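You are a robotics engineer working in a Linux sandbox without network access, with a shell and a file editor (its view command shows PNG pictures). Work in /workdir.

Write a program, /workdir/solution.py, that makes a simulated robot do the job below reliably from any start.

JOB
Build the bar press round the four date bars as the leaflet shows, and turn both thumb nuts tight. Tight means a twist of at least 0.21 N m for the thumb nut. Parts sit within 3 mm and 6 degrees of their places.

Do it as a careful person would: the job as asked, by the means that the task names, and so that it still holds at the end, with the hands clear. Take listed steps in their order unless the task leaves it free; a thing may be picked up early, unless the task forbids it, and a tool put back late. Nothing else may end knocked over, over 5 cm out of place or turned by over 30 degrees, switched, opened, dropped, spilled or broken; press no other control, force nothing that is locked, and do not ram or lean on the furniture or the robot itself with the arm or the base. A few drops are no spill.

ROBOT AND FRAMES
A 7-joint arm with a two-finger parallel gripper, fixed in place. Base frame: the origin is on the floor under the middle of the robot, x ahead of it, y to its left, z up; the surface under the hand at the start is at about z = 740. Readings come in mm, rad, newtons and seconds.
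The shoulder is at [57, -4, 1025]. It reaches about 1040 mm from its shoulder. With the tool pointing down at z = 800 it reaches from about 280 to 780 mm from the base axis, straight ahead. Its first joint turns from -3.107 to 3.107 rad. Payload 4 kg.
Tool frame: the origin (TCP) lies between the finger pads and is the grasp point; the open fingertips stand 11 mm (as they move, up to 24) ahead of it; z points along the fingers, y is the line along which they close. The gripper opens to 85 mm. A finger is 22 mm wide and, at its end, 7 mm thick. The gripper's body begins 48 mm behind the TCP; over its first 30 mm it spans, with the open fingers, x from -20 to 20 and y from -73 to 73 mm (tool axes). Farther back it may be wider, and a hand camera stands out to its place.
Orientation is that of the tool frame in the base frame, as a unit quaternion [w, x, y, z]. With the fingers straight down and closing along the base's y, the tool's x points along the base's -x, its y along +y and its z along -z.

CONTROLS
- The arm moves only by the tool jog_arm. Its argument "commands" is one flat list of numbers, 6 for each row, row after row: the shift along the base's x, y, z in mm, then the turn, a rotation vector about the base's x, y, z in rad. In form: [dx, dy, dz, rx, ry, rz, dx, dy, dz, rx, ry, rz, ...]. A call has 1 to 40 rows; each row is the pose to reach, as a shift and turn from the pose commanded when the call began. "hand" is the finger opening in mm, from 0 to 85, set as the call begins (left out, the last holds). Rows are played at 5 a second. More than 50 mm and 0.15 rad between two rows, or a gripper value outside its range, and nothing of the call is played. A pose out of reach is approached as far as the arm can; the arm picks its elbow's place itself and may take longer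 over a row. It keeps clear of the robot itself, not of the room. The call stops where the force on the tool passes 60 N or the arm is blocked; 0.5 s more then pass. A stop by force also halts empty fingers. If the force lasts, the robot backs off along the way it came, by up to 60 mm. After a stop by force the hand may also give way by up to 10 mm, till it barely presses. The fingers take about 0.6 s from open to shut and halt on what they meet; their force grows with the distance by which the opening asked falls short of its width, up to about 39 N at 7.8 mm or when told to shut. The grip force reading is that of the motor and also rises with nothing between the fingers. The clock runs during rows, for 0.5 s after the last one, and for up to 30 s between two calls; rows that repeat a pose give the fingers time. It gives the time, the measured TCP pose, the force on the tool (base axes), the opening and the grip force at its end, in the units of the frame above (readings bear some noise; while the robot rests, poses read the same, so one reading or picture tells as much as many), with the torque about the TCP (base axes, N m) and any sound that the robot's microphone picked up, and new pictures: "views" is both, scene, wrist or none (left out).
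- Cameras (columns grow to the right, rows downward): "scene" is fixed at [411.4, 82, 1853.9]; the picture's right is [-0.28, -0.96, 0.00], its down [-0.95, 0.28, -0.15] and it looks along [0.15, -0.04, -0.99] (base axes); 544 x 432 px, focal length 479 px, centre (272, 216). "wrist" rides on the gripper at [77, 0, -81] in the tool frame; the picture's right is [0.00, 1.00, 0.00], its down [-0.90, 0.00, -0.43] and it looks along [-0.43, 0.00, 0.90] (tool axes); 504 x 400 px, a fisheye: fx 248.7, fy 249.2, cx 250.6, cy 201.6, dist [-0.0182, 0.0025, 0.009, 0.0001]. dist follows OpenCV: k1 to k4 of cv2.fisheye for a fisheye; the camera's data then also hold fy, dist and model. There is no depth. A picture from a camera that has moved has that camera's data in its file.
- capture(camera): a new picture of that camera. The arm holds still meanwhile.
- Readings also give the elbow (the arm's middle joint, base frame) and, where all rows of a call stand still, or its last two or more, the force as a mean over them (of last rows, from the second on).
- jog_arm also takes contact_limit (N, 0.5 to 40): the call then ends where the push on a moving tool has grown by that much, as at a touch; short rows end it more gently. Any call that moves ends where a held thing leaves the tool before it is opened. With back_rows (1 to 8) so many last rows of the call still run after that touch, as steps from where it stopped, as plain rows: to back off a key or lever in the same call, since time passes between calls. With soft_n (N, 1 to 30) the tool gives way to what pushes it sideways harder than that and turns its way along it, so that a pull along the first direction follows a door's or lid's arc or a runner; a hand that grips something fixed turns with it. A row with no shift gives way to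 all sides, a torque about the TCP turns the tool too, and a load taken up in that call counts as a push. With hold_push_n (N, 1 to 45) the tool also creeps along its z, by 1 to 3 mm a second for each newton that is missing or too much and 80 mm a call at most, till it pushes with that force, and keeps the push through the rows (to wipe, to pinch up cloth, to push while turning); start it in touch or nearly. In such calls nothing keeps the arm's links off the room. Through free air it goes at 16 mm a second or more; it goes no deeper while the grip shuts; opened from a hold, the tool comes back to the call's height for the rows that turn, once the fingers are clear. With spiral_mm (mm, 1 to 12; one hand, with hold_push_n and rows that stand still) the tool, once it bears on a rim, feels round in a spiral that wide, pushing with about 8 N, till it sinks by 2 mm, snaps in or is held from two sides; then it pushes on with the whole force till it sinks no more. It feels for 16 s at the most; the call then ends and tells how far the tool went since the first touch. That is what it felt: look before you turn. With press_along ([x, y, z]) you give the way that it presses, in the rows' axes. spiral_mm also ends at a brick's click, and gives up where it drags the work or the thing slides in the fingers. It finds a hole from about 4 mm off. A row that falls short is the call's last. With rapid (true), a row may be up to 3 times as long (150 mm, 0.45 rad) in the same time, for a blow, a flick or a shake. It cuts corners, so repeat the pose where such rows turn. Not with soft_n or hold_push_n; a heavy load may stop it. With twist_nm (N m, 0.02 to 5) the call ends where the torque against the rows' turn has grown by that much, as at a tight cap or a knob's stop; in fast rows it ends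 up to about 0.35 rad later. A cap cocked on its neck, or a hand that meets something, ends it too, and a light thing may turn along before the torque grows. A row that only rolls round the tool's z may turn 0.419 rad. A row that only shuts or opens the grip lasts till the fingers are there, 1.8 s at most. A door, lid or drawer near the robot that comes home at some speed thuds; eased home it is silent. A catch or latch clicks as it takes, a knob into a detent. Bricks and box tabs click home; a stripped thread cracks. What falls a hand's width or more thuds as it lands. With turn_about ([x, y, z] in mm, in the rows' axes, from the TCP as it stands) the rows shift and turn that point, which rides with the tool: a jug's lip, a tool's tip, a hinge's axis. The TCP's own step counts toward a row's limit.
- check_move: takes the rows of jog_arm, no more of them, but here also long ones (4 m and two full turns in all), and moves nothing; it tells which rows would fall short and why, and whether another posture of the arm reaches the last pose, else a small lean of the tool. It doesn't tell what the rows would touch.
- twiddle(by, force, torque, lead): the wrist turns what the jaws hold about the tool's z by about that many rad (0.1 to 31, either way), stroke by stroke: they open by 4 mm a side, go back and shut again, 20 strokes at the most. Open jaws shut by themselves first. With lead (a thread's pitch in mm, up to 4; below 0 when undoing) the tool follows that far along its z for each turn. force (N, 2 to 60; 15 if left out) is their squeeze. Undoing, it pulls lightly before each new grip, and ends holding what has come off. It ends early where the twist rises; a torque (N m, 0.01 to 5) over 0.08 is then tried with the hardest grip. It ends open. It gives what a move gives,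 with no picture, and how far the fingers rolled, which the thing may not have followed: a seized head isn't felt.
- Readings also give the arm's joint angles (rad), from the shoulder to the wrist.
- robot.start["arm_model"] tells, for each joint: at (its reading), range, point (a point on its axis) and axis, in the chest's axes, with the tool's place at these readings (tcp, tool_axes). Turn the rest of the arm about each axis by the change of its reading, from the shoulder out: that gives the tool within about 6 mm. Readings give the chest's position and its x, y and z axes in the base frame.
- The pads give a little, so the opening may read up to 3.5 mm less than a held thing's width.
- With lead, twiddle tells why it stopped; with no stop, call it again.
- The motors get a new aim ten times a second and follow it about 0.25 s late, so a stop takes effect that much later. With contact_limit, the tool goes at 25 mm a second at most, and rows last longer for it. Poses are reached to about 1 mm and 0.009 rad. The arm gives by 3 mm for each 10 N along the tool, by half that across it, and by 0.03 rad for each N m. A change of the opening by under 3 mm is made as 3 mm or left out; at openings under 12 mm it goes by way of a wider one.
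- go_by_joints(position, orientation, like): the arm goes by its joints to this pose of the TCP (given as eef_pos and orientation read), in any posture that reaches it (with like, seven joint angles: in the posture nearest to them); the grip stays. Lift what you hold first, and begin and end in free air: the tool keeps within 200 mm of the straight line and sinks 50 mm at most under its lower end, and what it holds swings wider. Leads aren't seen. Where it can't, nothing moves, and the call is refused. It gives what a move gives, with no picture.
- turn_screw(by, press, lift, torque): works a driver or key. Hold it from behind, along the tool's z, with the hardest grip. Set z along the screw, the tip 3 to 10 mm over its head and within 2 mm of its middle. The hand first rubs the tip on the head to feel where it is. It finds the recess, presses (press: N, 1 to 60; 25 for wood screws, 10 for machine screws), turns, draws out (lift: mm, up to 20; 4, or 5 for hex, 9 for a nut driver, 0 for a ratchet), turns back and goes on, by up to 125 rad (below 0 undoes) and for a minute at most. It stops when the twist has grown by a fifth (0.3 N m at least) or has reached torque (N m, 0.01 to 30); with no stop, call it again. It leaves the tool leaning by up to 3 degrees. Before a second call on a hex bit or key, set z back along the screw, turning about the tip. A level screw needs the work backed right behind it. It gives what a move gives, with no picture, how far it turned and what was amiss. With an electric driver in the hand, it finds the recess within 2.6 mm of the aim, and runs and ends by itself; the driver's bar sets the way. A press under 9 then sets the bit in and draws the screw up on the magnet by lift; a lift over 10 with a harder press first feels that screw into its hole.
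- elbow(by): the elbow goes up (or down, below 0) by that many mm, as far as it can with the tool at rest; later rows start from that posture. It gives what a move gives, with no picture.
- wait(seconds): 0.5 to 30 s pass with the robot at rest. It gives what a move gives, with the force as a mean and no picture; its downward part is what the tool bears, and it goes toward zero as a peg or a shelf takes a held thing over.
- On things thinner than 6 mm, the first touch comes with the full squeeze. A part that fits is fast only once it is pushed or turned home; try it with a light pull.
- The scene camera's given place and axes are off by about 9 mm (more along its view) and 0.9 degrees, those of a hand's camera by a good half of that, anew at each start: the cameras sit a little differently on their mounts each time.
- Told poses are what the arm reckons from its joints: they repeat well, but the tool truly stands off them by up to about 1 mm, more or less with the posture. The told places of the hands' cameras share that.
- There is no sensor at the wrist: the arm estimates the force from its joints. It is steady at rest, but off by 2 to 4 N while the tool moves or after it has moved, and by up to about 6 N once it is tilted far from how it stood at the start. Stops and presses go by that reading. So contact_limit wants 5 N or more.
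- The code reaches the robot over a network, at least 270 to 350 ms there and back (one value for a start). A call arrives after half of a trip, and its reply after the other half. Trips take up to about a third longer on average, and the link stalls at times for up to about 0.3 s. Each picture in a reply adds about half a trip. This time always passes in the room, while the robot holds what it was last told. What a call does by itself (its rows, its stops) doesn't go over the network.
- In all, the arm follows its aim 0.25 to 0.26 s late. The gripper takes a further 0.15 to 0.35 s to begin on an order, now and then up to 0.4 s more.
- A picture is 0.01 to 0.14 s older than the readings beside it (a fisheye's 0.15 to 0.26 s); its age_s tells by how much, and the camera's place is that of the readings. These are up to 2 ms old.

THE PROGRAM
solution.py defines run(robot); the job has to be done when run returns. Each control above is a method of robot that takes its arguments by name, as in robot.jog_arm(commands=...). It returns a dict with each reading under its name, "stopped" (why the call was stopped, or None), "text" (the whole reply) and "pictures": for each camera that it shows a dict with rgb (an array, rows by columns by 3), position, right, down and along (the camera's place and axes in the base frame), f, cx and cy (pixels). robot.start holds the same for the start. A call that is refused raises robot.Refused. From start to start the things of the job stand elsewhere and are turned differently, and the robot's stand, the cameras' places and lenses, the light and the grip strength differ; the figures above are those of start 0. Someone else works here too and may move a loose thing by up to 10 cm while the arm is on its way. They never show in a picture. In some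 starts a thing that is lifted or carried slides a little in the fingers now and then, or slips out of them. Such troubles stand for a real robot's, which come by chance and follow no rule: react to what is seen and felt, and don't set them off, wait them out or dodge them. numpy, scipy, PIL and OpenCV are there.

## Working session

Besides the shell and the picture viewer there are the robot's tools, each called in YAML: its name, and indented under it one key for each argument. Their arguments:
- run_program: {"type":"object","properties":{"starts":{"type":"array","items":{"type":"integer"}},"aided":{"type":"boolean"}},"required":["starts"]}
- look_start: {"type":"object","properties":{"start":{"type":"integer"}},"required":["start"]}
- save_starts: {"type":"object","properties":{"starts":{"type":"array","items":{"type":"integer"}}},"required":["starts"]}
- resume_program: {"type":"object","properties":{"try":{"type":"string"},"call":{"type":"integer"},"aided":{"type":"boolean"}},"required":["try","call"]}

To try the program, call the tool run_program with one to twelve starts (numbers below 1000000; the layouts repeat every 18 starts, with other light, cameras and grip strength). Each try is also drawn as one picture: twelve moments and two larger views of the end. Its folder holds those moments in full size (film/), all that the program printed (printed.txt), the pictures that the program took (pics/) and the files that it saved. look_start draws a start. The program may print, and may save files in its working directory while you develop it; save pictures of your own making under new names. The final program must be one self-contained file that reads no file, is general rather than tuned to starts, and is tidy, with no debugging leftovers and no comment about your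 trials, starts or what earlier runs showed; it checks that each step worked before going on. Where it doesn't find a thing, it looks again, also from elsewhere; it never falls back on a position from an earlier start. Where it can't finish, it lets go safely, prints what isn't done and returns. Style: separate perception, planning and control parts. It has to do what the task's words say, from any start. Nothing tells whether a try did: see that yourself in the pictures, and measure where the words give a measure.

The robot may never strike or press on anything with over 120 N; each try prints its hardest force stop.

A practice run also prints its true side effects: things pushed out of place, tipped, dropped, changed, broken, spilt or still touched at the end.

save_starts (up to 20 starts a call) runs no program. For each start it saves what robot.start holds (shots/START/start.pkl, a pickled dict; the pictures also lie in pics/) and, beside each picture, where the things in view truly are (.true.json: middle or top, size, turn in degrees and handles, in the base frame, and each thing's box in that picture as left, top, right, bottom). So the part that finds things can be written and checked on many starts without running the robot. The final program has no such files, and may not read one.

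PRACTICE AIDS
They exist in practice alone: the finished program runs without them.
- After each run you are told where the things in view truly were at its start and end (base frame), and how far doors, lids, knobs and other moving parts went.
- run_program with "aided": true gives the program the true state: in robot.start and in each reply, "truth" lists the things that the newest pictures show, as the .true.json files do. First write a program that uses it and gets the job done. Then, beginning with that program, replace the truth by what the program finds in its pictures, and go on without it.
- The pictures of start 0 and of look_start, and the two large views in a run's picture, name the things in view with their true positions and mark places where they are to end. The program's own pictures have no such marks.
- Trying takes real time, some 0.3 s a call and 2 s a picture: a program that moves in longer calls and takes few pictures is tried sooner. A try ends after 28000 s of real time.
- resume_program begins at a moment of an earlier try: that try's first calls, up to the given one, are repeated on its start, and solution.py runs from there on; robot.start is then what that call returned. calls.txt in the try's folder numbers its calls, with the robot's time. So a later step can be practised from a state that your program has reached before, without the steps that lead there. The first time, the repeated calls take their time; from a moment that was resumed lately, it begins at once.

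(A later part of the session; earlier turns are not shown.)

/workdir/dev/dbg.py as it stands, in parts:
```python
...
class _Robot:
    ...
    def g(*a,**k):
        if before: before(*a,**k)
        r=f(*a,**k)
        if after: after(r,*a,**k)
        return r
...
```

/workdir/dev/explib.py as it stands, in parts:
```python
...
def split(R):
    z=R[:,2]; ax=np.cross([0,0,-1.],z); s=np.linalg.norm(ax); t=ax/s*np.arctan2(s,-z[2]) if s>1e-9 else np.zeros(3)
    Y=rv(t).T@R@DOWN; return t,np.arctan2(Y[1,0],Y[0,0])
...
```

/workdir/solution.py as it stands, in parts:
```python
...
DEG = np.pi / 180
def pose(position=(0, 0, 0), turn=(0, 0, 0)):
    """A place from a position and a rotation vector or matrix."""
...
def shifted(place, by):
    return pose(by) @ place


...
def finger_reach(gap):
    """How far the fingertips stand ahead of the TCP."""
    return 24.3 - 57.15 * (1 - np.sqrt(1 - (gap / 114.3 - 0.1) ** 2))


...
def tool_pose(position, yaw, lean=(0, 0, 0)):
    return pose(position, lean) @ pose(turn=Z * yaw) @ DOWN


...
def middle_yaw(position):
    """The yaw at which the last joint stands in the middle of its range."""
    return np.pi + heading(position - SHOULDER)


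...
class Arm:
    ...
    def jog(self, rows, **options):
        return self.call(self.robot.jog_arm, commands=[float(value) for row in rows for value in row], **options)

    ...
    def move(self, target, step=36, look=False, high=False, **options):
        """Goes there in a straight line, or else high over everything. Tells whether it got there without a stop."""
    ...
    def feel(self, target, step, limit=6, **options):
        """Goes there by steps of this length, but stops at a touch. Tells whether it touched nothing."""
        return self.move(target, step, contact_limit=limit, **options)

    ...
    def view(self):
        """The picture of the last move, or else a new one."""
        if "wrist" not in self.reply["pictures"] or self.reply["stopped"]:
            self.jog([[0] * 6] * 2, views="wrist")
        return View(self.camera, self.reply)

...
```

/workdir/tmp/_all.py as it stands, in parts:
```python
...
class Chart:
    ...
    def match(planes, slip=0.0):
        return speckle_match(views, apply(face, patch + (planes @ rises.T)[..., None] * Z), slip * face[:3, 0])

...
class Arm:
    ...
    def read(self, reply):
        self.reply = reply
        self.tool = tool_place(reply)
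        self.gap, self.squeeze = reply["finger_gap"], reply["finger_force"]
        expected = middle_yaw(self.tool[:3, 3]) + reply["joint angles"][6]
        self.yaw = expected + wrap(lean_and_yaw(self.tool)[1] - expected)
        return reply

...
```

```bash
cd /workdir && for r in 150 148 147; do echo == $r; grep -E " twi |\[0\. +0\. +0\.\] \{'hand': 0.0\}" runs/027_start$r/notes.txt | tail -36 | awk '/ twi /||seen{seen=1;print;next}{last=$0} END{print last}' | sed 's/  */ /g' | sed -E "s/\{'by': ([0-9.]+), 'lead': 1.2, 'torque': ([0-9.]+), 'force': ([0-9]+)\}/by\1 t\2 f\3/; s/ l\[.*\] y/ y/; s/the twist at the wrist rose to the torque asked for/ROSE/g; s/TEXT mean force: \[[^]]*\] torque: \[[^]]*\] fingers rolled: [0-9.]*//; s/stopped: ROSE//; s/F\[[^]]*\]//" | cut -c1-140; done; grep -n "FLOOR =" src/*.py; grep -n "STUD_TOP" src/20_models.py; sed -n 20,60p src/40_plan.py
```

```text
== 150
 394 twi 1077s by31 t0.3 f15 -> [621.9, -8.7, 865.0] y-15.8  g44.0/0.0 q7 -2.958 16.057  strokes: 6
 395 twi 1148s by15.6 t0.3 f15 -> [621.7, -8.4, 862.1] y-10.2  g44.0/0.0 q7 -2.864 15.603  strokes: 6
 405 jog 1175s [0. 0. 0.] {'hand': 0.0} -> [583.3, -374.9, 775.5] y121.8  g28.8/20.2 q7 -0.269 
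 416 twi 1265s by31 t0.3 f15 -> [426.1, 84.6, 865.3] y-30.5  g44.0/0.0 q7 -3.061 16.581  strokes: 6
 417 twi 1336s by15.1 t0.3 f15 -> [426.4, 84.2, 864.3] y4.6  g44.0/0.1 q7 -2.644 15.08  strokes: 6
 425 twi 1362s by2.5 t0.3 f60 -> [620.8, -8.4, 862.2] y35.0  g44.8/0.1 q7 -2.122 2.513  strokes: 2
 431 twi 1384s by2.5 t0.3 f60 -> [426.0, 84.7, 860.5] y49.2  g44.8/0.0 q7 -2.08 2.513  strokes: 2
 436 twi 1404s by2.5 t0.3 f60 -> [621.0, -8.3, 860.7] y35.4  g44.8/0.1 q7 -2.133 2.513  strokes: 2
 442 twi 1437s by2.5 t0.3 f60 -> [426.0, 85.0, 860.5] y102.9  g45.2/0.1 q7 -1.309 ROSE 2.286  strokes: 3 
 447 twi 1469s by2.5 t0.3 f60 -> [621.1, -6.9, 860.3] y88.5  g45.2/0.0 q7 -1.309 ROSE 2.304  strokes: 3 
 452 twi 1494s by2.5 t0.3 f60 -> [425.5, 85.0, 860.0] y172.5  g45.2/0.1 q7 -0.283 ROSE 0.279  strokes: 2 
 457 twi 1512s by2.5 t0.3 f60 -> [620.9, -8.7, 860.3] y35.2  g45.2/0.0 q7 -2.129 2.513  strokes: 2
 463 twi 1534s by2.5 t0.3 f60 -> [425.3, 84.2, 860.5] y49.1  g45.2/0.0 q7 -2.079 2.513  strokes: 2
 468 twi 1560s by2.5 t0.3 f60 -> [620.8, -8.3, 861.0] y158.7  g45.2/0.0 q7 -0.257 ROSE 0.297  strokes: 2 
 473 twi 1578s by2.5 t0.3 f60 -> [425.9, 84.5, 860.2] y49.0  g45.2/0.1 q7 -2.079 2.513  strokes: 2
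 478 twi 1610s by2.5 t0.3 f60 -> [621.0, -8.4, 861.1] y31.6  g45.2/0.1 q7 -2.199 2.513  strokes: 3
 484 twi 1636s by2.5 t0.3 f60 -> [426.3, 84.9, 860.7] y-168.1  g45.2/0.1 q7 -0.024 ROSE 0.035  strokes: 2 
 489 twi 1654s by2.5 t0.3 f60 -> [620.7, -8.1, 860.9] y34.9  g45.2/0.0 q7 -2.147 2.513  strokes: 2
 495 twi 1676s by2.5 t0.3 f60 -> [426.4, 85.6, 860.5] y49.2  g45.2/0.1 q7 -2.086 2.513  strokes: 2
 500 twi 1702s by2.5 t0.2 f60 -> [621.0, -8.3, 860.2] y152.6  g45.2/0.1 q7 -0.356 ROSE 0.384  strokes: 2 
 505 twi 1720s by2.5 t0.2 f60 -> [425.3, 85.2, 861.3] y49.2  g45.2/0.1 q7 -2.094 2.513  strokes: 2
 510 twi 1772s by2.5 t0.2 f60 -> [620.7, -9.5, 861.3] y78.6  g45.2/0.0 q7 -1.471 ROSE 2.321  strokes: 6 
 515 twi 1791s by2.5 t0.2 f60 -> [426.0, 84.9, 860.3] y49.1  g45.2/0.0 q7 -2.093 2.513  strokes: 2
 520 twi 1820s by2.5 t0.2 f60 -> [620.9, -8.6, 861.2] y111.0  g44.4/0.1 q7 -0.974 ROSE 1.047  strokes: 3 
 525 twi 1839s by2.5 t0.2 f60 -> [426.0, 84.5, 859.8] y49.3  g45.2/0.0 q7 -2.073 2.513  strokes: 2
 530 twi 1878s by2.5 t0.2 f60 -> [619.9, -7.9, 860.1] y148.4  g44.4/0.0 q7 -0.414 ROSE 1.396  strokes: 4 
 535 twi 1896s by2.5 t0.2 f60 -> [425.6, 85.2, 860.8] y48.9  g45.2/0.1 q7 -2.094 2.513  strokes: 2
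 540 twi 1928s by2.5 t0.2 f60 -> [620.8, -8.4, 861.0] y36.0  g44.8/0.0 q7 -2.126 2.513  strokes: 4
 546 twi 1951s by2.5 t0.2 f60 -> [426.2, 85.2, 860.0] y49.0  g45.2/0.0 q7 -2.08 2.513  strokes: 2
 551 twi 1989s by2.5 t0.2 f60 -> [621.0, -8.5, 861.0] y138.1  g45.2/0.0 q7 -0.576 ROSE 1.623  strokes: 4 
 556 twi 2027s by2.5 t0.2 f60 -> [426.0, 85.1, 861.2] y101.2  g45.2/0.0 q7 -1.354 ROSE 2.199  strokes: 4 
 561 twi 2052s by2.5 t0.2 f60 -> [621.1, -8.3, 860.9] y145.4  g44.4/0.0 q7 -0.457 ROSE 0.506  strokes: 2 
 566 twi 2070s by2.5 t0.2 f60 -> [426.2, 84.7, 860.8] y48.9  g45.2/0.1 q7 -2.089 2.513  strokes: 2
 383 jog 989s [0. 0. 0.] {'hand': 0.0} -> [475.5, -291.6, 775.9] y118.9  g29.6/19.8 q7 -0.443 
== 148
 395 twi 1070s by31 t0.3 f15 -> [424.3, -19.5, 865.3] y-44.8  g45.4/0.0 q7 -3.06 16.406  strokes: 6
 396 twi 1130s by15.3 t0.3 f15 -> [423.8, -18.8, 863.4] y-45.3  g45.4/0.1 q7 -3.068 12.566  strokes: 5
 397 twi 1156s by2.7 t0.3 f15 -> [424.2, -18.8, 863.1] y41.0  g45.4/0.1 q7 -1.878 2.688  strokes: 3
 406 jog 1179s [0. 0. 0.] {'hand': 0.0} -> [491.3, -409.0, 771.9] y137.1  g29.9/23.1 q7 0.239 
 417 twi 1269s by31 t0.3 f15 -> [636.8, 18.9, 868.4] y-4.9  g44.6/0.1 q7 -2.829 15.708  strokes: 6
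 418 twi 1342s by16.0 t0.3 f15 -> [636.6, 19.0, 866.3] y-5.2  g45.4/0.1 q7 -2.841 15.708  strokes: 6
 426 twi 1368s by2.5 t0.3 f60 -> [423.7, -19.2, 861.8] y32.8  g43.9/0.0 q7 -2.054 2.513  strokes: 2
 432 twi 1390s by2.5 t0.3 f60 -> [636.7, 19.5, 861.1] y37.9  g45.4/0.1 q7 -2.162 2.513  strokes: 2
 438 twi 1412s by2.5 t0.3 f60 -> [423.8, -19.4, 861.3] y32.9  g43.9/0.1 q7 -2.028 2.513  strokes: 2
 444 twi 1444s by2.5 t0.3 f60 -> [637.0, 20.2, 860.3] y80.3  g43.6/0.1 q7 -1.503 2.513  strokes: 3
 449 twi 1467s by2.5 t0.3 f60 -> [423.8, -19.1, 861.6] y33.2  g43.9/0.1 q7 -2.039 2.513  strokes: 2
 455 twi 1490s by2.5 t0.3 f60 -> [636.7, 19.5, 861.1] y38.2  g45.4/0.1 q7 -2.166 2.513  strokes: 2
 461 twi 1517s by2.5 t0.3 f60 -> [424.2, -19.1, 860.7] y162.8  g45.4/0.2 q7 -0.168 ROSE 0.192  strokes: 2 
 466 twi 1535s by2.5 t0.3 f60 -> [635.7, 19.0, 860.3] y38.0  g45.4/0.1 q7 -2.164 2.513  strokes: 2
 472 twi 1563s by2.5 t0.3 f60 -> [424.0, -18.9, 860.9] y123.1  g45.4/0.1 q7 -0.737 ROSE 0.96  strokes: 2 
 477 twi 1582s by2.5 t0.3 f60 -> [636.3, 19.4, 860.2] y37.8  g45.4/0.0 q7 -2.166 2.513  strokes: 2
 483 twi 1612s by2.5 t0.3 f60 -> [424.2, -18.6, 861.7] y26.3  g44.6/0.1 q7 -2.122 2.513  strokes: 3
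 489 twi 1656s by2.5 t0.3 f60 -> [636.5, 18.2, 860.9] y86.5  g45.4/0.1 q7 -1.414 ROSE 2.199  strokes: 4 
 494 twi 1679s by2.5 t0.3 f60 -> [423.7, -18.8, 859.9] y158.0  g45.4/0.2 q7 -0.22 ROSE 0.367  strokes: 2 
 499 twi 1697s by2.5 t0.3 f60 -> [636.1, 19.2, 860.1] y38.1  g45.4/0.1 q7 -2.154 2.513  strokes: 2
 505 twi 1724s by2.5 t0.2 f60 -> [423.3, -18.7, 861.1] y161.5  g45.4/0.1 q7 -0.173 ROSE 0.035  strokes: 2 
 510 twi 1747s by2.5 t0.2 f60 -> [636.2, 19.5, 861.1] y158.4  g45.4/0.0 q7 -0.314 ROSE 0.401  strokes: 2 
 515 twi 1775s by2.5 t0.2 f60 -> [423.9, -18.8, 861.4] y34.7  g45.4/0.0 q7 -1.998 2.513  strokes: 3
 521 twi 1802s by2.5 t0.2 f60 -> [636.7, 19.4, 861.5] y157.3  g45.4/0.0 q7 -0.333 ROSE 0.367  strokes: 2 
 526 twi 1826s by2.5 t0.2 f60 -> [424.5, -19.1, 861.9] y160.3  g45.4/0.0 q7 -0.19 ROSE 0.279  strokes: 2 
 531 twi 1844s by2.5 t0.2 f60 -> [637.1, 20.5, 859.5] y37.9  g45.4/0.0 q7 -2.161 2.513  strokes: 2
 537 twi 1870s by2.5 t0.2 f60 -> [423.5, -18.6, 860.2] y159.5  g45.4/0.1 q7 -0.202 ROSE 0.297  strokes: 2 
 542 twi 1893s by2.5 t0.2 f60 -> [636.7, 19.3, 859.8] y159.7  g45.4/0.0 q7 -0.298 ROSE 0.367  strokes: 2 
 547 twi 1916s by2.5 t0.2 f60 -> [424.3, -19.0, 861.5] y159.7  g45.4/0.0 q7 -0.204 ROSE 0.297  strokes: 2 
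 552 twi 1939s by2.5 t0.2 f60 -> [636.0, 19.5, 860.1] y159.5  g45.4/0.0 q7 -0.302 ROSE 0.384  strokes: 2 
 384 jog 982s [0. 0. 0.] {'hand': 0.0} -> [574.3, -278.4, 776.5] y121.6  g29.9/23.0 q7 -0.759 
== 147
 395 twi 1089s by31 t0.3 f15 -> [533.8, -0.9, 863.7] y-25.0  g44.9/0.1 q7 -2.948 16.232  strokes: 6
 396 twi 1150s by15.4 t0.3 f15 -> [534.2, -1.1, 861.3] y-25.5  g44.9/0.0 q7 -2.967 12.566  strokes: 5
 397 twi 1175s by2.9 t0.3 f15 -> [533.5, -0.6, 860.4] y-9.2  g44.9/0.0 q7 -2.726 2.862  strokes: 3
 407 jog 1201s [0. 0. 0.] {'hand': 0.0} -> [521.7, -348.8, 776.5] y106.0  g28.8/29.1 q7 -0.415 
 418 twi 1291s by31 t0.3 f15 -> [408.3, 174.7, 865.5] y-19.5  g44.0/0.1 q7 -3.06 16.406  strokes: 6
 419 twi 1351s by15.3 t0.3 f15 -> [408.1, 174.8, 863.4] y-19.5  g44.0/0.2 q7 -3.058 12.566  strokes: 5
 420 twi 1376s by2.7 t0.3 f15 -> [408.4, 174.8, 862.9] y6.8  g44.0/0.2 q7 -2.721 2.688  strokes: 3
 428 twi 1412s by2.5 t0.3 f60 -> [533.8, -0.5, 860.8] y101.2  g44.9/0.1 q7 -0.969 ROSE 1.92  strokes: 3 
 433 twi 1432s by2.5 t0.3 f60 -> [408.3, 175.4, 861.3] y62.5  g45.1/0.1 q7 -2.051 2.513  strokes: 2
 438 twi 1457s by2.5 t0.3 f60 -> [533.5, -0.8, 860.9] y172.0  g44.9/0.1 q7 0.007 ROSE 0.559  strokes: 2 
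 443 twi 1475s by2.5 t0.3 f60 -> [407.8, 174.2, 862.0] y62.9  g45.1/0.0 q7 -2.103 2.513  strokes: 2
 448 twi 1499s by2.5 t0.3 f60 -> [533.3, -0.9, 861.0] y177.3  g44.0/0.1 q7 0.051 ROSE 0.017  strokes: 2 
 453 twi 1517s by2.5 t0.3 f60 -> [408.5, 175.4, 859.8] y62.4  g45.1/0.1 q7 -2.124 2.513  strokes: 2
 458 twi 1541s by2.5 t0.3 f60 -> [533.3, -0.8, 860.8] y178.1  g44.0/0.0 q7 0.045 ROSE 0.017  strokes: 2 
 463 twi 1559s by2.5 t0.3 f60 -> [408.6, 175.4, 859.9] y62.5  g45.1/0.1 q7 -2.129 2.513  strokes: 2
 468 twi 1582s by2.5 t0.3 f60 -> [533.6, -0.6, 860.5] y178.4  g44.0/0.1 q7 0.044 ROSE 0.017  strokes: 2 
 473 twi 1608s by2.5 t0.3 f60 -> [409.6, 175.4, 860.8] y-166.7  g44.9/0.0 q7 -0.234 ROSE 0.593  strokes: 2 
 478 twi 1629s by2.5 t0.3 f60 -> [532.9, -0.9, 859.9] y177.5  g44.0/0.1 q7 0.021 ROSE 0.017  strokes: 2 
 483 twi 1652s by2.5 t0.3 f60 -> [408.6, 174.9, 860.0] y-170.6  g44.9/0.0 q7 -0.297 ROSE 0.035  strokes: 2 
 382 jog 979s [0. 0. 0.] {'hand': 0.0} -> [435.7, -230.7, 776.2] y118.5  g29.9/29.0 q7 -0.274 
src/40_plan.py:35:FLOOR = BASE_TOP + 0.7
92:STUD_X, STUD_TOP = 108.0, 102.0
105:             + [post(7.6, BASE_TOP, STUD_TOP, x) for x in (-STUD_X, STUD_X)]
    tip: float  # the fingertips' height over its foot
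    offsets: tuple  # where along it the fingers may take it
    rim: float  # the height over its seat at which it enters
    soft: bool = False  # hard parts get the full grip


HANDLING = {
    WALL: Handling(16, 4, (0, 17.5, -17.5, 35, -35), 15),
    PLATE: Handling(4, 12.5, (0, 6, -6, 12, -12, 22, -22), 28),
    BAR: Handling(27, 8, (0, 6, -6, 12, -12, 18, -18), 32, soft=True),
    BLOCK: Handling(18, 14.5, (0, 8, -8), 12),
    BEAM: Handling(28, 2.5, (0, 20, -20, 35, -35), 37),
    SPACER: Handling(22, 2, (0,), 23),
    NUT: Handling(29, 4.7, (0,), 11),
}
FLOOR = BASE_TOP + 0.7
SEAT_HEIGHTS = {WALL: FLOOR, PLATE: FLOOR, BAR: FLOOR, BLOCK: FLOOR + 20, BEAM: FLOOR + 54, SPACER: FLOOR + 68,
                NUT: FLOOR + 80.3}


def all_seats(scene, shape):
    """The places of this kind of part in the press; plates and cells go by the walls as they stand."""
    base, height = scene.base.place, SEAT_HEIGHTS[shape]
    if shape is WALL:
        return [base @ pose((0, -PIN_Y, height)), base @ pose((0, PIN_Y, height), Z * np.pi)]
    if shape is BEAM:
        return [base @ pose(Z * height)]
    if shape in (SPACER, NUT):
        return [base @ pose((x, 0, height)) for x in (-STUD_X, STUD_X)]
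    right, left = sorted((inverse(base) @ wall.place for wall in scene.built if wall.shape is WALL),
                         key=lambda wall: wall[1, 3])
    seats = []
    for x in GROOVES if shape is PLATE else CELLS:
        one, two = apply(right, (x, 8, 28)), apply(left, (-x, 8, 28))
        seats.append(base @ pose((*(one + two)[:2] / 2, height), Z * heading(two - one)))
    return seats


def free_seats(scene, shape):
    taken = [thing.place[:2, 3] for thing in scene.built if thing.shape is shape]
    return [seat for seat in all_seats(scene, shape) if all(np.linalg.norm(seat[:2, 3] - t) > 12 for t in taken)]
```

```bash
cd /workdir && grep -h NUTDIAG runs/*/notes.txt | cut -c1-420 | head -14; grep -l NUTDIAG runs/*/notes.txt; grep -A6 -m1 "touch 866\.[0-9]" runs/024_start104/notes.txt | head -0; grep -B3 -A5 "spiral_mm" runs/024_start104/notes.txt | tail -9 | sed 's/  */ /g' | cut -c1-420
```

```text
[934] NUTDIAG yaw None | 0.12 STOP r0 t0.08,0.26,0.13 f19.7 yaw None | 0.21 STOP r33 t-0.02,0.09,-0.01 f19.5 yaw None | 0.27 no r34 t0.2,0.16,0.3 f19.4 yaw None | 0.33 no r34 t0.1,0.21,0.45 f19.6 yaw None | 0.45 no r34 t-0.05,0.12,0.29 f20.3 yaw None | 0.7 no r34 t0.04,0.1,0.23 f19.9 yaw None
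[975] NUTDIAG yaw None | 0.12 STOP r0 t0.02,0.18,0.14 f19.3 yaw None | 0.21 no r34 t0.09,0.04,0.17 f19.5 yaw None | 0.27 STOP r5 t0.02,-0.01,0.05 f20.1 yaw None | 0.33 no r34 t0.05,0.05,0.32 f19.4 yaw None | 0.45 no r34 t0.14,0.19,0.22 f19.3 yaw None | 0.7 no r34 t0.04,0.08,0.27 f20.3 yaw None
[940] NUTDIAG yaw None | 0.12 STOP r3 t0.08,0.08,-0.34 f31.5 yaw None | 0.21 STOP r12 t-0.04,0.07,-0.15 f30.7 yaw None | 0.27 STOP r12 t0.0,-0.09,-0.31 f30.4 yaw None | 0.33 STOP r13 t-0.04,-0.29,-0.11 f31.2 yaw None | 0.45 STOP r14 t-0.05,0.03,0.16 f30.8 yaw None | 0.7 no r34 t-0.01,0.04,0.12 f30.8 yaw None
[624] NUTDIAG yaw None | 0.12 STOP r13 t0.1,-0.16,-0.23 f30.6 yaw None | 0.21 STOP r13 t0.05,-0.09,-0.12 f30.8 yaw None | 0.27 STOP r13 t0.21,0.17,-0.08 f30.8 yaw None | 0.33 STOP r13 t0.11,0.2,0.18 f30.6 yaw None | 0.45 STOP r15 t0.16,0.22,0.12 f30.7 yaw None | 0.7 no r34 t0.1,0.27,0.25 f30.4 yaw None
[735] NUTDIAG yaw None | 0.12 STOP r1 t-0.06,0.05,-0.34 f37.9 yaw None | 0.21 STOP r1 t-0.03,0.01,-0.23 f37.3 yaw None | 0.27 STOP r1 t-0.04,-0.19,-0.28 f37.6 yaw None | 0.33 STOP r2 t-0.04,-0.01,-0.05 f37.9 yaw None | 0.45 STOP r3 t-0.05,-0.15,-0.04 f37.6 yaw None | 0.7 no r34 t0.01,0.1,-0.11 f38.1 yaw None
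[776] NUTDIAG yaw None | 0.12 STOP r-0 t-0.07,0.09,0.03 f37.6 yaw None | 0.21 STOP r0 t0.07,0.12,0.12 f37.5 yaw None | 0.27 STOP r1 t0.07,0.22,0.01 f37.7 yaw None | 0.33 STOP r1 t-0.18,-0.17,-0.02 f37.7 yaw None | 0.45 STOP r2 t-0.06,0.04,-0.04 f37.9 yaw None | 0.7 STOP r10 t-0.02,-0.17,-0.12 f37.6 yaw None
[721] NUTDIAG yaw None | 0.12 STOP r1 t-0.02,0.1,-0.05 f23.2 yaw None | 0.21 STOP r7 t0.09,-0.01,0.03 f22.9 yaw None | 0.27 STOP r21 t0.16,0.15,0.02 f22.3 yaw None | 0.33 STOP r21 t0.02,-0.01,0.0 f22.6 yaw None | 0.45 no r34 t0.16,0.13,0.26 f22.8 yaw None | 0.7 no r34 t0.2,0.18,0.49 f22.7 yaw None
runs/022_start57/notes.txt
runs/022_start59/notes.txt
runs/022_start60/notes.txt
runs/022_start62/notes.txt
runs/022_start65/notes.txt
 480 jog 1444s [ 2.55 0.8 -8.68] {'contact_limit': 8} -> [744.2, 61.5, 874.0] l[-0.21 5.85] y179.5 F[1.1, 1.2, 0.0] g28.5/21.7 q7 -0.087 
 481 jog 1450s [ 3.45 0.5 -12.58] {'contact_limit': 6} -> [744.5, 61.9, 866.9] l[-0.43 5.96] y179.5 F[0.8, 0.6, 1.9] g28.5/21.3 q7 -0.093 TOUCH 
[481] touch 866.9
 482 jog 1458s [0. 0. 0.] {'hold_push_n': 8, 'spiral_mm': 2} -> [750.5, 71.3, 857.1] l[0.25 5.04] y179.5 F[0.3, -0.4, 0.8] g28.5/20.9 q7 -0.099 stopped in row 2: it sank and bears again, or is held from two sides; the commanded pose is now the measured one TEXT mean force: [1.99, 0.66, 7.48] torque: [0.22, 0.34, -0.2] out of reach, approached as far as the arm can: row 2 (row 2: joint 4 at its end (1 is at the should
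 483 jog 1459s [0. 0. 0.] {'hold_push_n': 2} -> [750.5, 71.3, 857.1] l[0.25 5.04] y179.5 F[0.7, -0.7, 2.7] g28.5/20.7 q7 -0.099 
[483] run down 6.3 0.28 [array([108.16, 0.32, 93.14])]
 484 twi 1522s {'by': 31, 'lead': 1.2, 'torque': 0.3, 'force': 15} -> [747.0, 71.5, 855.2] l[-0.11 4.59] y28.7 F[1.0, 0.7, 0.3] g42.9/0.1 q7 -2.681 15.184 TEXT mean force: [1.01, 0.77, 0.24] torque: [0.08, 0.44, 0.02] fingers rolled: 15.184 strokes: 6
 485 twi 1594s {'by': 16.5, 'lead': 1.2, 'torque': 0.3, 'force': 15} -> [746.8, 71.3, 854.0] l[-0.68 4.08] y28.4 F[2.4, 0.1, 1.7] g42.9/0.0 q7 -2.695 15.708 TEXT mean force: [2.29, 0.06, 1.64] torque: [0.22, 0.55, -0.08] fingers rolled: 15.708 strokes: 6
 486 twi 1607s {'by': 0.8, 'lead': 1.2, 'torque': 0.3, 'force': 15} -> [746.6, 71.0, 853.7] l[-0.82 3.76] y45.2 F[0.2, 0.8, 0.8] g43.5/0.1 q7 -2.403 0.768 TEXT mean force: [1.09, 1.25, 0.68] torque: [-0.03, 0.14, -0.14] fingers rolled: 0.768 strokes: 1
```

```bash
cd /workdir && python - <<'E'
import glob,re
out=[]
for f in sorted(glob.glob('runs/02[467]_*/notes.txt')):
    t=open(f).read(); g=[float(x) for x in re.findall(r" g2[89]\.\d/(\d\d\.\d)",t)]
    tw=[l for l in t.split('\n') if ' twi ' in l and "'force': 60" in l]
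    s=''.join((('R' if "'torque': 0.3" in l else 'r') if 'rose' in l else '.') for l in tw)
    out.append((sorted(g)[len(g)//2],f.split('/')[1][-3:],s))
for o in sorted(out): print(*o)
E
tail -3 runs/027_start150/calls.txt; grep -n "def finger_reach" -A5 src/*.py; grep -n "def tool_pose" -A6 src/*.py; grep -n "def middle_yaw" -A5 src/*.py; grep -n "BASE_TOP =\|^BASE = " -A2 src/20_models.py; grep -n "def pull_needed" -A14 src/40_plan.py
```

```text
19.7 109 ....RRRR
19.8 141 ....RRR.......rrrr
19.8 150 ...RRR..R..R..r.r.r.r...rrr.
21.7 104 ....RRRR
22.9 102 .....RRRR
22.9 148 ......R.R..RR.rr.rr.rrrr
23.8 135 ....R.RRRR
25.6 108 .....RRRR
25.9 153 ....R.RRRR
27.8 145 ..........RRRR
28.0 131 .....RRRR
29.8 100 ....RRRR
29.8 134 ....RRRR
29.8 147 R.R.R.R.RRRR
30.8 136 ....RRRR
31.9 151 ....RRRR
32.7 130 ....RRRR
32.8 143 ....RRRR
32.8 152 .....RRRR
34.7 101 ....RRRR
34.8 146 ...RRRR
35.7 140 R.R.R.R.RRRR
35.8 110 ....R.R.R.R.R.r.r.r.r.r.r.r.
35.8 144 ....RRRR
36.7 138 ...RRRR
38.8 106 ....RRRR
40.2 137 ....RRRR
40.8 105 ....RRRR
40.8 132 .R.R.R.RRRR
41.8 103 ....RRRR
41.8 107 .....RRRR
41.8 142 .R.R.R.RRRR
42.8 149 ....RRRR
43.9 133 ..R.R.RRRR
44.7 139 ....RRRR
44.8 111 ....RRRR
565 2061.0 s jog_arm
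566 2070.5 s twiddle
567 2071.7 s jog_arm
src/20_models.py:142:def finger_reach(gap):
src/20_models.py-143-    """How far the fingertips stand ahead of the TCP."""
src/20_models.py-144-    return 24.3 - 57.15 * (1 - np.sqrt(1 - (gap / 114.3 - 0.1) ** 2))
src/20_models.py-145-
src/20_models.py-146-
src/20_models.py-147-def link(start, end, width, thickness):
src/40_plan.py:69:def tool_pose(position, yaw, lean=(0, 0, 0)):
src/40_plan.py-70-    return pose(position, lean) @ pose(turn=Z * yaw) @ DOWN
src/40_plan.py-71-
src/40_plan.py-72-
src/40_plan.py-73-def is_level(tool):
src/40_plan.py-74-    return tilt(tool @ DOWN) > 65 * DEG
src/40_plan.py-75-
src/40_plan.py:81:def middle_yaw(position):
src/40_plan.py-82-    """The yaw at which the last joint stands in the middle of its range."""
src/40_plan.py-83-    return np.pi + heading(position - SHOULDER)
src/40_plan.py-84-
src/40_plan.py-85-
src/40_plan.py-86-def handier_yaw(position, yaw):
94:BASE_TOP = 10.0
95-GROOVES = (0.0, -35.0, 35.0, -70.0, 70.0)
96-CELLS = (-17.5, 17.5, -52.5, 52.5)
--
103:BASE = Shape("base", "grey",
104-             [box(249.1, 123.8, 0, BASE_TOP)]
105-             + [post(7.6, BASE_TOP, STUD_TOP, x) for x in (-STUD_X, STUD_X)]
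476:def pull_needed(scene):
477-    """The shift of the base that brings its far stud within the reach of a hand that points straight down."""
478-    studs = [tool_pose(seat[:3, 3] + Z * (HANDLING[NUT].rim + 35), 0) for seat in all_seats(scene, NUT)]
479-    far = max((wrist_offset(tool) for tool in studs), key=np.linalg.norm)
480-    if np.linalg.norm(far) < FULL_REACH - 2:
481-        return np.zeros(3)
482-    return -unit(far * (1, 1, 0)) * min(40, np.linalg.norm(far) - EASY_REACH)
483-
484-
```

```bash
cd /workdir && cat > dev/exp1.py <<'E'


np.set_printoptions(suppress=True, linewidth=220, precision=2)
NUTS={'B':np.array([426.0,84.7,840]),'A':np.array([621.0,-8.5,840])}
def look(arm,c):
    yaw=middle_yaw(c)
    t=tool_pose(c*(1,1,0)+Z*885,yaw)@pose(-30*X)
    arm.move(shifted(arm.tool,Z*(888-arm.tool[2,3])),10); arm.move(t,look=True,hand=60.0)
    v=arm.view(); a=np.linspace(0,2*np.pi,480,endpoint=False)
    ys=[(q['yaw'],q['centre']) for q in arm.reply.get('truth',[]) if 'nut' in q['name'] and np.linalg.norm(c-q['centre'])<12]
    return f"[n{len(arm.reply.get('truth',[]))} {ys}]"
def press_turn(arm,c,push,thr,gap=12,by=0.6,step=0.03):
    yaw=middle_yaw(c)+0.3
    t=tool_pose(c*(1,1,0)+Z*(847.5+finger_reach(gap)),yaw)
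    arm.move(shifted(t,12*Z),hand=float(gap)); arm.feel(shifted(t,-3*Z),1,6); z=arm.tool[2,3]
    arm.jog([[0]*6]*6,hold_push_n=push); f=arm.reply['force']; t0=arm.reply['torque'][2]; y0=arm.yaw; z1=arm.tool[2,3]
    arm.jog([[0,0,0,0,0,-step*k] for k in range(1,int(by/step)+1)],twist_nm=thr,hold_push_n=push)
    r=arm.reply; print(f"  push {push} thr {thr} z {z:.1f} {z1:.1f} {arm.tool[2,3]:.1f} F{f} {r['force']} t {t0} {r['torque'][2]} rolled {(y0-arm.yaw)/DEG:.1f} gap {arm.gap} {(r['stopped'] or '')[:60]}",end=' ')
    print(look(arm,c))
def run(robot):
    arm=Arm(robot)
    for name,c in NUTS.items():
        print(name,look(arm,c))
        for push,thr in ((40,0.15),(40,0.21),(40,0.25),(40,0.3),(40,0.35),(40,0.45),(40,0.7)):
            try: press_turn(arm,c,push,thr)
            except Trouble as e: print(e)
E
cat src/[0-8]*.py dev/exp1.py > solution.py; python -c "import solution"
```

```text
(no output)
```

resume_program:
  try: "027_start150"
  call: 567
  aided: true

```text
start 150: the program crashed; ended at 2072 s after 0 calls; force stops 0; side effects: none; picture: runs/028_start150/film.png
truly, at the start (base frame, mm): press base middle [523.0, 38.0, 791.0], turned 154.0 degrees; grooved wall middle [641.0, 320.0, 762.0], turned -90.0 degrees; grooved wall middle [688.0, 320.0, 762.0], turned 90.0 degrees; parting plate middle [558.0, 408.0, 764.0], turned -90.0 degrees; parting plate middle [558.0, 364.0, 764.0], turned -90.0 degrees; parting plate middle [558.0, 320.0, 764.0], turned -90.0 degrees; parting plate middle [558.0, 276.0, 764.0], turned -90.0 degrees; parting plate middle [558.0, 232.0, 764.0], turned -90.0 degrees; date bar middle [506.0, 463.0, 750.0], turned -89.0 degrees; pressing block middle [439.0, -187.0, 765.0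], turned -85.0 degrees; date bar middle [463.0, 384.0, 758.0], turned -25.0 degrees; pressing block middle [541.0, -242.0, 765.0], turned -4.0 degrees; date bar middle [445.0, 292.0, 758.0], turned -90.0 degrees; pressing block middle [402.0, -294.0, 765.0], turned -82.0 degrees; date bar middle [445.0, 236.0, 758.0], turned -90.0 degrees; pressing block middle [449.0, -409.0, 763.0], turned -66.0 degrees
truly, at the end (base frame, mm): press base middle [523.0, 38.0, 791.0], turned 154.0 degrees; grooved wall middle [544.0, 81.0, 765.0], turned 154.0 degrees; grooved wall middle [503.0, -6.0, 765.0], turned -26.0 degrees; parting plate middle [587.0, 7.0, 767.0], turned -25.0 degrees; parting plate middle [460.0, 68.0, 767.0], turned -25.0 degrees; parting plate middle [555.0, 22.0, 767.0], turned -25.0 degrees; parting plate middle [523.0, 38.0, 767.0], turned -25.0 degrees; parting plate middle [492.0, 53.0, 767.0], turned -25.0 degrees; pressing block middle [475.0, 61.0, 788.0], turned -25.0 degrees; pressing block middle [539.0, 31.0, 788.0], turned 155.0 degrees; pressing block middle [507.0, 46.0, 788.0], turned -25.0 degrees; pressing block middle [572.0, 16.0, 788.0], turned -25.0 degrees; press bridge middle [524.0, 38.0, 812.0], turned -26.0 degrees; spacer collar middle [426.0, 84.0, 825.0], turned -50.0 degrees; spacer collar middle [620.0, -8.0, 825.0], turned 48.0 degrees; thumb nut middle [621.0, -9.0, 840.0], turned 6.0 degrees
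Traceback (most recent call last):
  File "solution.py", line 2129, in run
    arm=Arm(robot)
  File "solution.py", line 1543, in __init__
    self.camera = Camera(robot.start)
                  ~~~~~~^^^^^^^^^^^^^
  File "solution.py", line 352, in __init__
    self.lens = start["pictures"]["wrist"]
                ~~~~~~~~~~~~~~~~~^^^^^^^^^
KeyError: 'wrist'
```

```bash
cd /workdir && sed -i 's/^    arm=Arm(robot)/    robot.start=robot.jog_arm(commands=[0.0]*6,views="wrist"); arm=Arm(robot)/' dev/exp1.py && cat src/[0-8]*.py dev/exp1.py > solution.py
```

```text
(no output)
```

resume_program:
  try: "027_start150"
  call: 567
  aided: true

```text
start 150: the program ran to its end; ended at 2288 s after 90 calls; force stops 0; side effects: none; picture: runs/029_start150/film.png
truly, at the start (base frame, mm): press base middle [523.0, 38.0, 791.0], turned 154.0 degrees; grooved wall middle [641.0, 320.0, 762.0], turned -90.0 degrees; grooved wall middle [688.0, 320.0, 762.0], turned 90.0 degrees; parting plate middle [558.0, 408.0, 764.0], turned -90.0 degrees; parting plate middle [558.0, 364.0, 764.0], turned -90.0 degrees; parting plate middle [558.0, 320.0, 764.0], turned -90.0 degrees; parting plate middle [558.0, 276.0, 764.0], turned -90.0 degrees; parting plate middle [558.0, 232.0, 764.0], turned -90.0 degrees; date bar middle [506.0, 463.0, 750.0], turned -89.0 degrees; pressing block middle [439.0, -187.0, 765.0], turned -85.0 degrees; date bar middle [463.0, 384.0, 758.0], turned -25.0 degrees; pressing block middle [541.0, -242.0, 765.0], turned -4.0 degrees; date bar middle [445.0, 292.0, 758.0], turned -90.0 degrees; pressing block middle [402.0, -294.0, 765.0], turned -82.0 degrees; date bar middle [445.0, 236.0, 758.0], turned -90.0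 degrees; pressing block middle [449.0, -409.0, 763.0], turned -66.0 degrees
truly, at the end (base frame, mm): press base middle [524.0, 38.0, 791.0], turned 154.0 degrees; grooved wall middle [545.0, 81.0, 765.0], turned 154.0 degrees; grooved wall middle [503.0, -6.0, 765.0], turned -26.0 degrees; parting plate middle [587.0, 7.0, 767.0], turned -25.0 degrees; parting plate middle [461.0, 69.0, 767.0], turned -25.0 degrees; parting plate middle [555.0, 22.0, 767.0], turned -25.0 degrees; parting plate middle [524.0, 38.0, 767.0], turned -25.0 degrees; parting plate middle [492.0, 53.0, 767.0], turned -25.0 degrees; pressing block middle [475.0, 61.0, 788.0], turned -25.0 degrees; pressing block middle [540.0, 31.0, 788.0], turned 155.0 degrees; pressing block middle [508.0, 46.0, 788.0], turned -25.0 degrees; pressing block middle [572.0, 16.0, 788.0], turned -25.0 degrees; press bridge middle [525.0, 38.0, 812.0], turned -26.0 degrees; thumb nut middle [621.0, -9.0, 840.0], turned 5.0 degrees; thumb nut middle [426.0, 85.0, 840.0], turned -42.0 degrees; press leaflet middle [849.0, 12.0, 873.0], turned -85.0 degrees
push 40 thr 0.21 z 871.5 871.4 871.5 F[-8.2, -5.3, 40.9] [1.6, -1.3, 1.9] t 0.09 -0.17 rolled 0.3 gap 11.6 stopped in row 2: the torque grew by the amount asked; the c [n16 [(-42.0, [426.0, 85.0, 840.0])]]
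  push 40 thr 0.25 z 871.5 871.4 871.5 F[-8.4, -2.9, 41.0] [0.3, -0.5, 1.6] t -0.08 -0.03 rolled 0.5 gap 11.6 stopped in row 2: the torque grew by the amount asked; the c [n16 [(-42.0, [426.0, 85.0, 840.0])]]
  push 40 thr 0.3 z 871.5 871.4 871.6 F[-8.8, -4.5, 40.1] [0.2, -0.1, 1.7] t -0.13 -0.04 rolled 0.2 gap 12.0 stopped in row 2: the torque grew by the amount asked; the c [n16 [(-42.0, [426.0, 85.0, 840.0])]]
  push 40 thr 0.35 z 871.6 871.5 871.6 F[-8.0, -3.3, 39.4] [-0.1, 0.6, 2.1] t -0.35 -0.23 rolled 2.4 gap 12.4 stopped in row 3: the torque grew by the amount asked; the c [n16 [(-42.0, [426.0, 85.0, 840.0])]]
  push 40 thr 0.45 z 871.6 871.5 871.5 F[-10.2, -5.0, 40.9] [-1.8, -5.5, 39.3] t 0.01 0.17 rolled 33.9 gap 14.0  [n16 [(-42.0, [426.0, 85.0, 840.0])]]
  push 40 thr 0.7 z 871.7 871.6 871.5 F[-8.1, -2.7, 39.3] [-2.4, -5.9, 41.6] t 0.0 0.23 rolled 34.0 gap 14.0  [n16 [(-42.0, [426.0, 85.0, 840.0])]]
A [n16 [(6.0, [621.0, -9.0, 840.0])]]
  push 40 thr 0.15 z 871.1 871.0 871.1 F[-12.7, -1.1, 40.3] [-2.6, 0.2, 3.8] t -0.14 -0.2 rolled 0.1 gap 11.2 stopped in row 2: the torque grew by the amount asked; the c [n16 [(6.0, [621.0, -9.0, 840.0])]]
  push 40 thr 0.21 z 871.4 871.3 871.4 F[-12.2, -1.8, 40.4] [-1.0, -0.9, 2.7] t -0.18 0.02 rolled 0.7 gap 11.6 stopped in row 3: the torque grew by the amount asked; the c [n16 [(6.0, [621.0, -9.0, 840.0])]]
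  push 40 thr 0.25 z 871.3 871.2 871.3 F[-13.3, -1.1, 40.7] [-1.7, -0.3, 3.3] t -0.05 0.04 rolled 0.6 gap 11.2 stopped in row 2: the torque grew by the amount asked; the c [n16 [(5.0, [621.0, -9.0, 840.0])]]
  push 40 thr 0.3 z 871.4 871.3 871.3 F[-12.0, -0.6, 40.9] [-1.1, 0.3, 4.3] t -0.09 -0.07 rolled 1.6 gap 11.6 stopped in row 3: the torque grew by the amount asked; the c [n16 [(5.0, [621.0, -9.0, 840.0])]]
  push 40 thr 0.35 z 871.4 871.3 871.1 F[-12.5, 0.1, 39.9] [-4.4, -3.6, 39.1] t 0.24 0.4 rolled 33.7 gap 14.0  [n16 [(6.0, [621.0, -9.0, 840.0])]]
  push 40 thr 0.45 z 871.3 871.3 871.2 F[-14.4, -1.5, 40.5] [-1.6, -1.6, 2.5] t -0.06 0.1 rolled 7.2 gap 12.4 stopped in row 5: the torque grew by the amount asked; the c [n16 [(5.0, [621.0, -9.0, 840.0])]]
  push 40 thr 0.7 z 871.3 871.2 871.2 F[-11.6, 0.1, 40.7] [-5.8, -5.8, 39.5] t 0.15 0.41 rolled 33.7 gap 13.6  [n16 [(5.0, [621.0, -9.0, 840.0])]]
```

```bash
cd /workdir && python - <<'E'
import glob,re,numpy as np
R=[]
for f in sorted(glob.glob('runs/02[4567]_*/notes.txt')):
    prev=None
    for l in open(f):
        m=re.match(r'\s+(\d+) (\w+) \d+s \[(.*?)\].*-> \[(.*?)\] l\[(.*?)\] .*? F\[(.*?)\] g([\d.]+)/([\d.]+)',l)
        if not m: 
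            if re.match(r'\s+\d+ ',l): prev=None
            continue
        c=np.array(m.group(3).split(),float); p=np.array(eval(m.group(4))); le=np.linalg.norm(np.array(m.group(5).split(),float)); F=eval(m.group(6))
        if prev is not None and 8<c[2]<25 and np.linalg.norm(c[:2])<4 and float(m.group(8))>0.6:
            R.append((F[2],p[2]-prev[2]-c[2],le,c[2],f.split('/')[1],int(m.group(1)),p))
        prev=p
for lo,hi in ((0,8),(8,200)):
    S=[r for r in R if lo<=r[2]<hi]; print('lean',lo,hi,len(S),'F pct',np.percentile([r[0] for r in S],[1,5,50,95]),'short',np.percentile([r[1] for r in S],[1,5,50,95]).round(1))
    for r in sorted(S,key=lambda r:r[0])[:14]: print('  ',np.round(r[:4],1),*r[4:])
    print()
    for r in sorted(S,key=lambda r:r[1])[:10]: print('  ',np.round(r[:4],1),*r[4:])
E
```

```text
lean 0 8 863 F pct [-8.276 -3.19  -0.8    1.4  ] short [-10.3  -0.7   0.    0.6]
   [-12.7  -9.9   1.2  11.5] 027_start145 639 [618.7 -51.7 876.3]
   [-10.4 -17.    0.4  20.8] 027_start145 583 [753.4   2.3 870.6]
   [-10.3 -11.3   1.   21.3] 027_start145 589 [748.9   4.2 877. ]
   [-10.  -11.    1.3  14. ] 027_start145 584 [751.9   2.1 873.6]
   [ -9.6 -14.1   0.7  20.7] 027_start145 577 [753.    2.  872.9]
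   [ -9.5 -15.7   0.8  19.4] 027_start145 593 [745.7   1.7 879.2]
   [ -9.4 -15.5   0.9  19.6] 027_start145 571 [757.2   1.6 870.1]
   [-9.  -9.   0.9  8.3] 027_start145 590 [749.3   4.  876.3]
   [ -8.4 -12.5   1.4  11.1] 027_start145 578 [753.7   2.  871.5]
   [ -8.2 -19.1   3.3  15.8] 027_start145 592 [749.7   2.6 875.5]
   [-8.1 -7.1  2.2  9.6] 027_start145 591 [748.4   4.4 878.8]
   [-7.1  0.4  0.4 20. ] 024_start105 348 [ 631.5 -434.1  796.9]
   [ -6.9 -11.4   1.   12.5] 027_start145 572 [756.6   1.7 871.2]
   [-5.2 -0.1  0.1 20. ] 027_start146 438 [ 582.8 -219.5  793.9]

   [ -8.2 -19.1   3.3  15.8] 027_start145 592 [749.7   2.6 875.5]
   [-10.4 -17.    0.4  20.8] 027_start145 583 [753.4   2.3 870.6]
   [ -9.5 -15.7   0.8  19.4] 027_start145 593 [745.7   1.7 879.2]
   [ -9.4 -15.5   0.9  19.6] 027_start145 571 [757.2   1.6 870.1]
   [ -9.6 -14.1   0.7  20.7] 027_start145 577 [753.    2.  872.9]
   [ -8.4 -12.5   1.4  11.1] 027_start145 578 [753.7   2.  871.5]
   [ -6.9 -11.4   1.   12.5] 027_start145 572 [756.6   1.7 871.2]
   [-10.3 -11.3   1.   21.3] 027_start145 589 [748.9   4.2 877. ]
   [-10.  -11.    1.3  14. ] 027_start145 584 [751.9   2.1 873.6]
   [-12.7  -9.9   1.2  11.5] 027_start145 639 [618.7 -51.7 876.3]
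lean 8 200 189 F pct [-4.072 -3.    -0.8    2.   ] short [-2.5 -1.2 -0.1  0.6]
   [-4.9 -0.2 10.1 20. ] 027_start152 347 [ 733.8 -337.4  795.8]
   [-4.6 -0.3 10.1 20. ] 026_start134 336 [ 734.1 -338.7  796.7]
   [-4.  -0.1 34.9 20. ] 025_start118 292 [530.4 513.5 787.1]
   [-3.5  0.2 12.  20. ] 025_start115 459 [566.7 -59.9 796. ]
   [-3.3 -0.3 11.3 20. ] 025_start115 282 [626.6 498.9 787.8]
   [-3.2 -0.1 12.8 20. ] 024_start109 29 [738.3 366.1 797.4]
   [-3.2  0.3 10.2 20. ] 026_start134 423 [ 679.4 -421.6  796.2]
   [-3.2 -0.1  8.  20. ] 027_start146 188 [538.9  -7.2 796. ]
   [-3.1 -0.3 31.9 20. ] 024_start105 384 [ 653.1 -235.2  789.3]
   [-3.   0.  39.4 20. ] 024_start109 268 [691.1 509.7 795. ]
   [-3.   0.3  8.6 20. ] 027_start152 262 [545.5 414.9 799.7]
   [-2.9  0.  89.8 20. ] 027_start146 208 [274.8 450.9 762.3]
   [-2.8 -0.1  8.2 20. ] 025_start115 133 [530.3 456.6 803.5]
   [-2.8 -0.2 12.8 20. ] 027_start146 473 [ 511.3 -357.5  792.6]

   [ 1.1 -4.6 35.1 20. ] 025_start122 46 [738.3 407.8 805.9]
   [-1.5 -3.  12.2 20. ] 027_start148 368 [ 716.8 -154.4  792.6]
   [-2.4 -2.4 14.8 20. ] 025_start118 49 [737.  369.8 797.8]
   [-1.3 -2.1 10.1 20. ] 025_start119 23 [687.9 420.1 795.8]
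   [-0.8 -1.8  9.7 20. ] 026_start138 42 [685.4 420.  796.8]
   [ 1.2 -1.8  9.8 20. ] 025_start122 23 [687.4 420.1 796.7]
   [-1.6 -1.6 20.2 20. ] 026_start136 48 [781.7 368.8 801.7]
   [ 0.5 -1.5 14.7 20. ] 024_start106 59 [779.5 325.8 797.6]
   [ 0.  -1.5 10.2 20. ] 026_start130 385 [ 716.6 -155.9  792.6]
   [-0.6 -1.3  9.7 20. ] 024_start108 30 [738.3 320.8 797.1]
```

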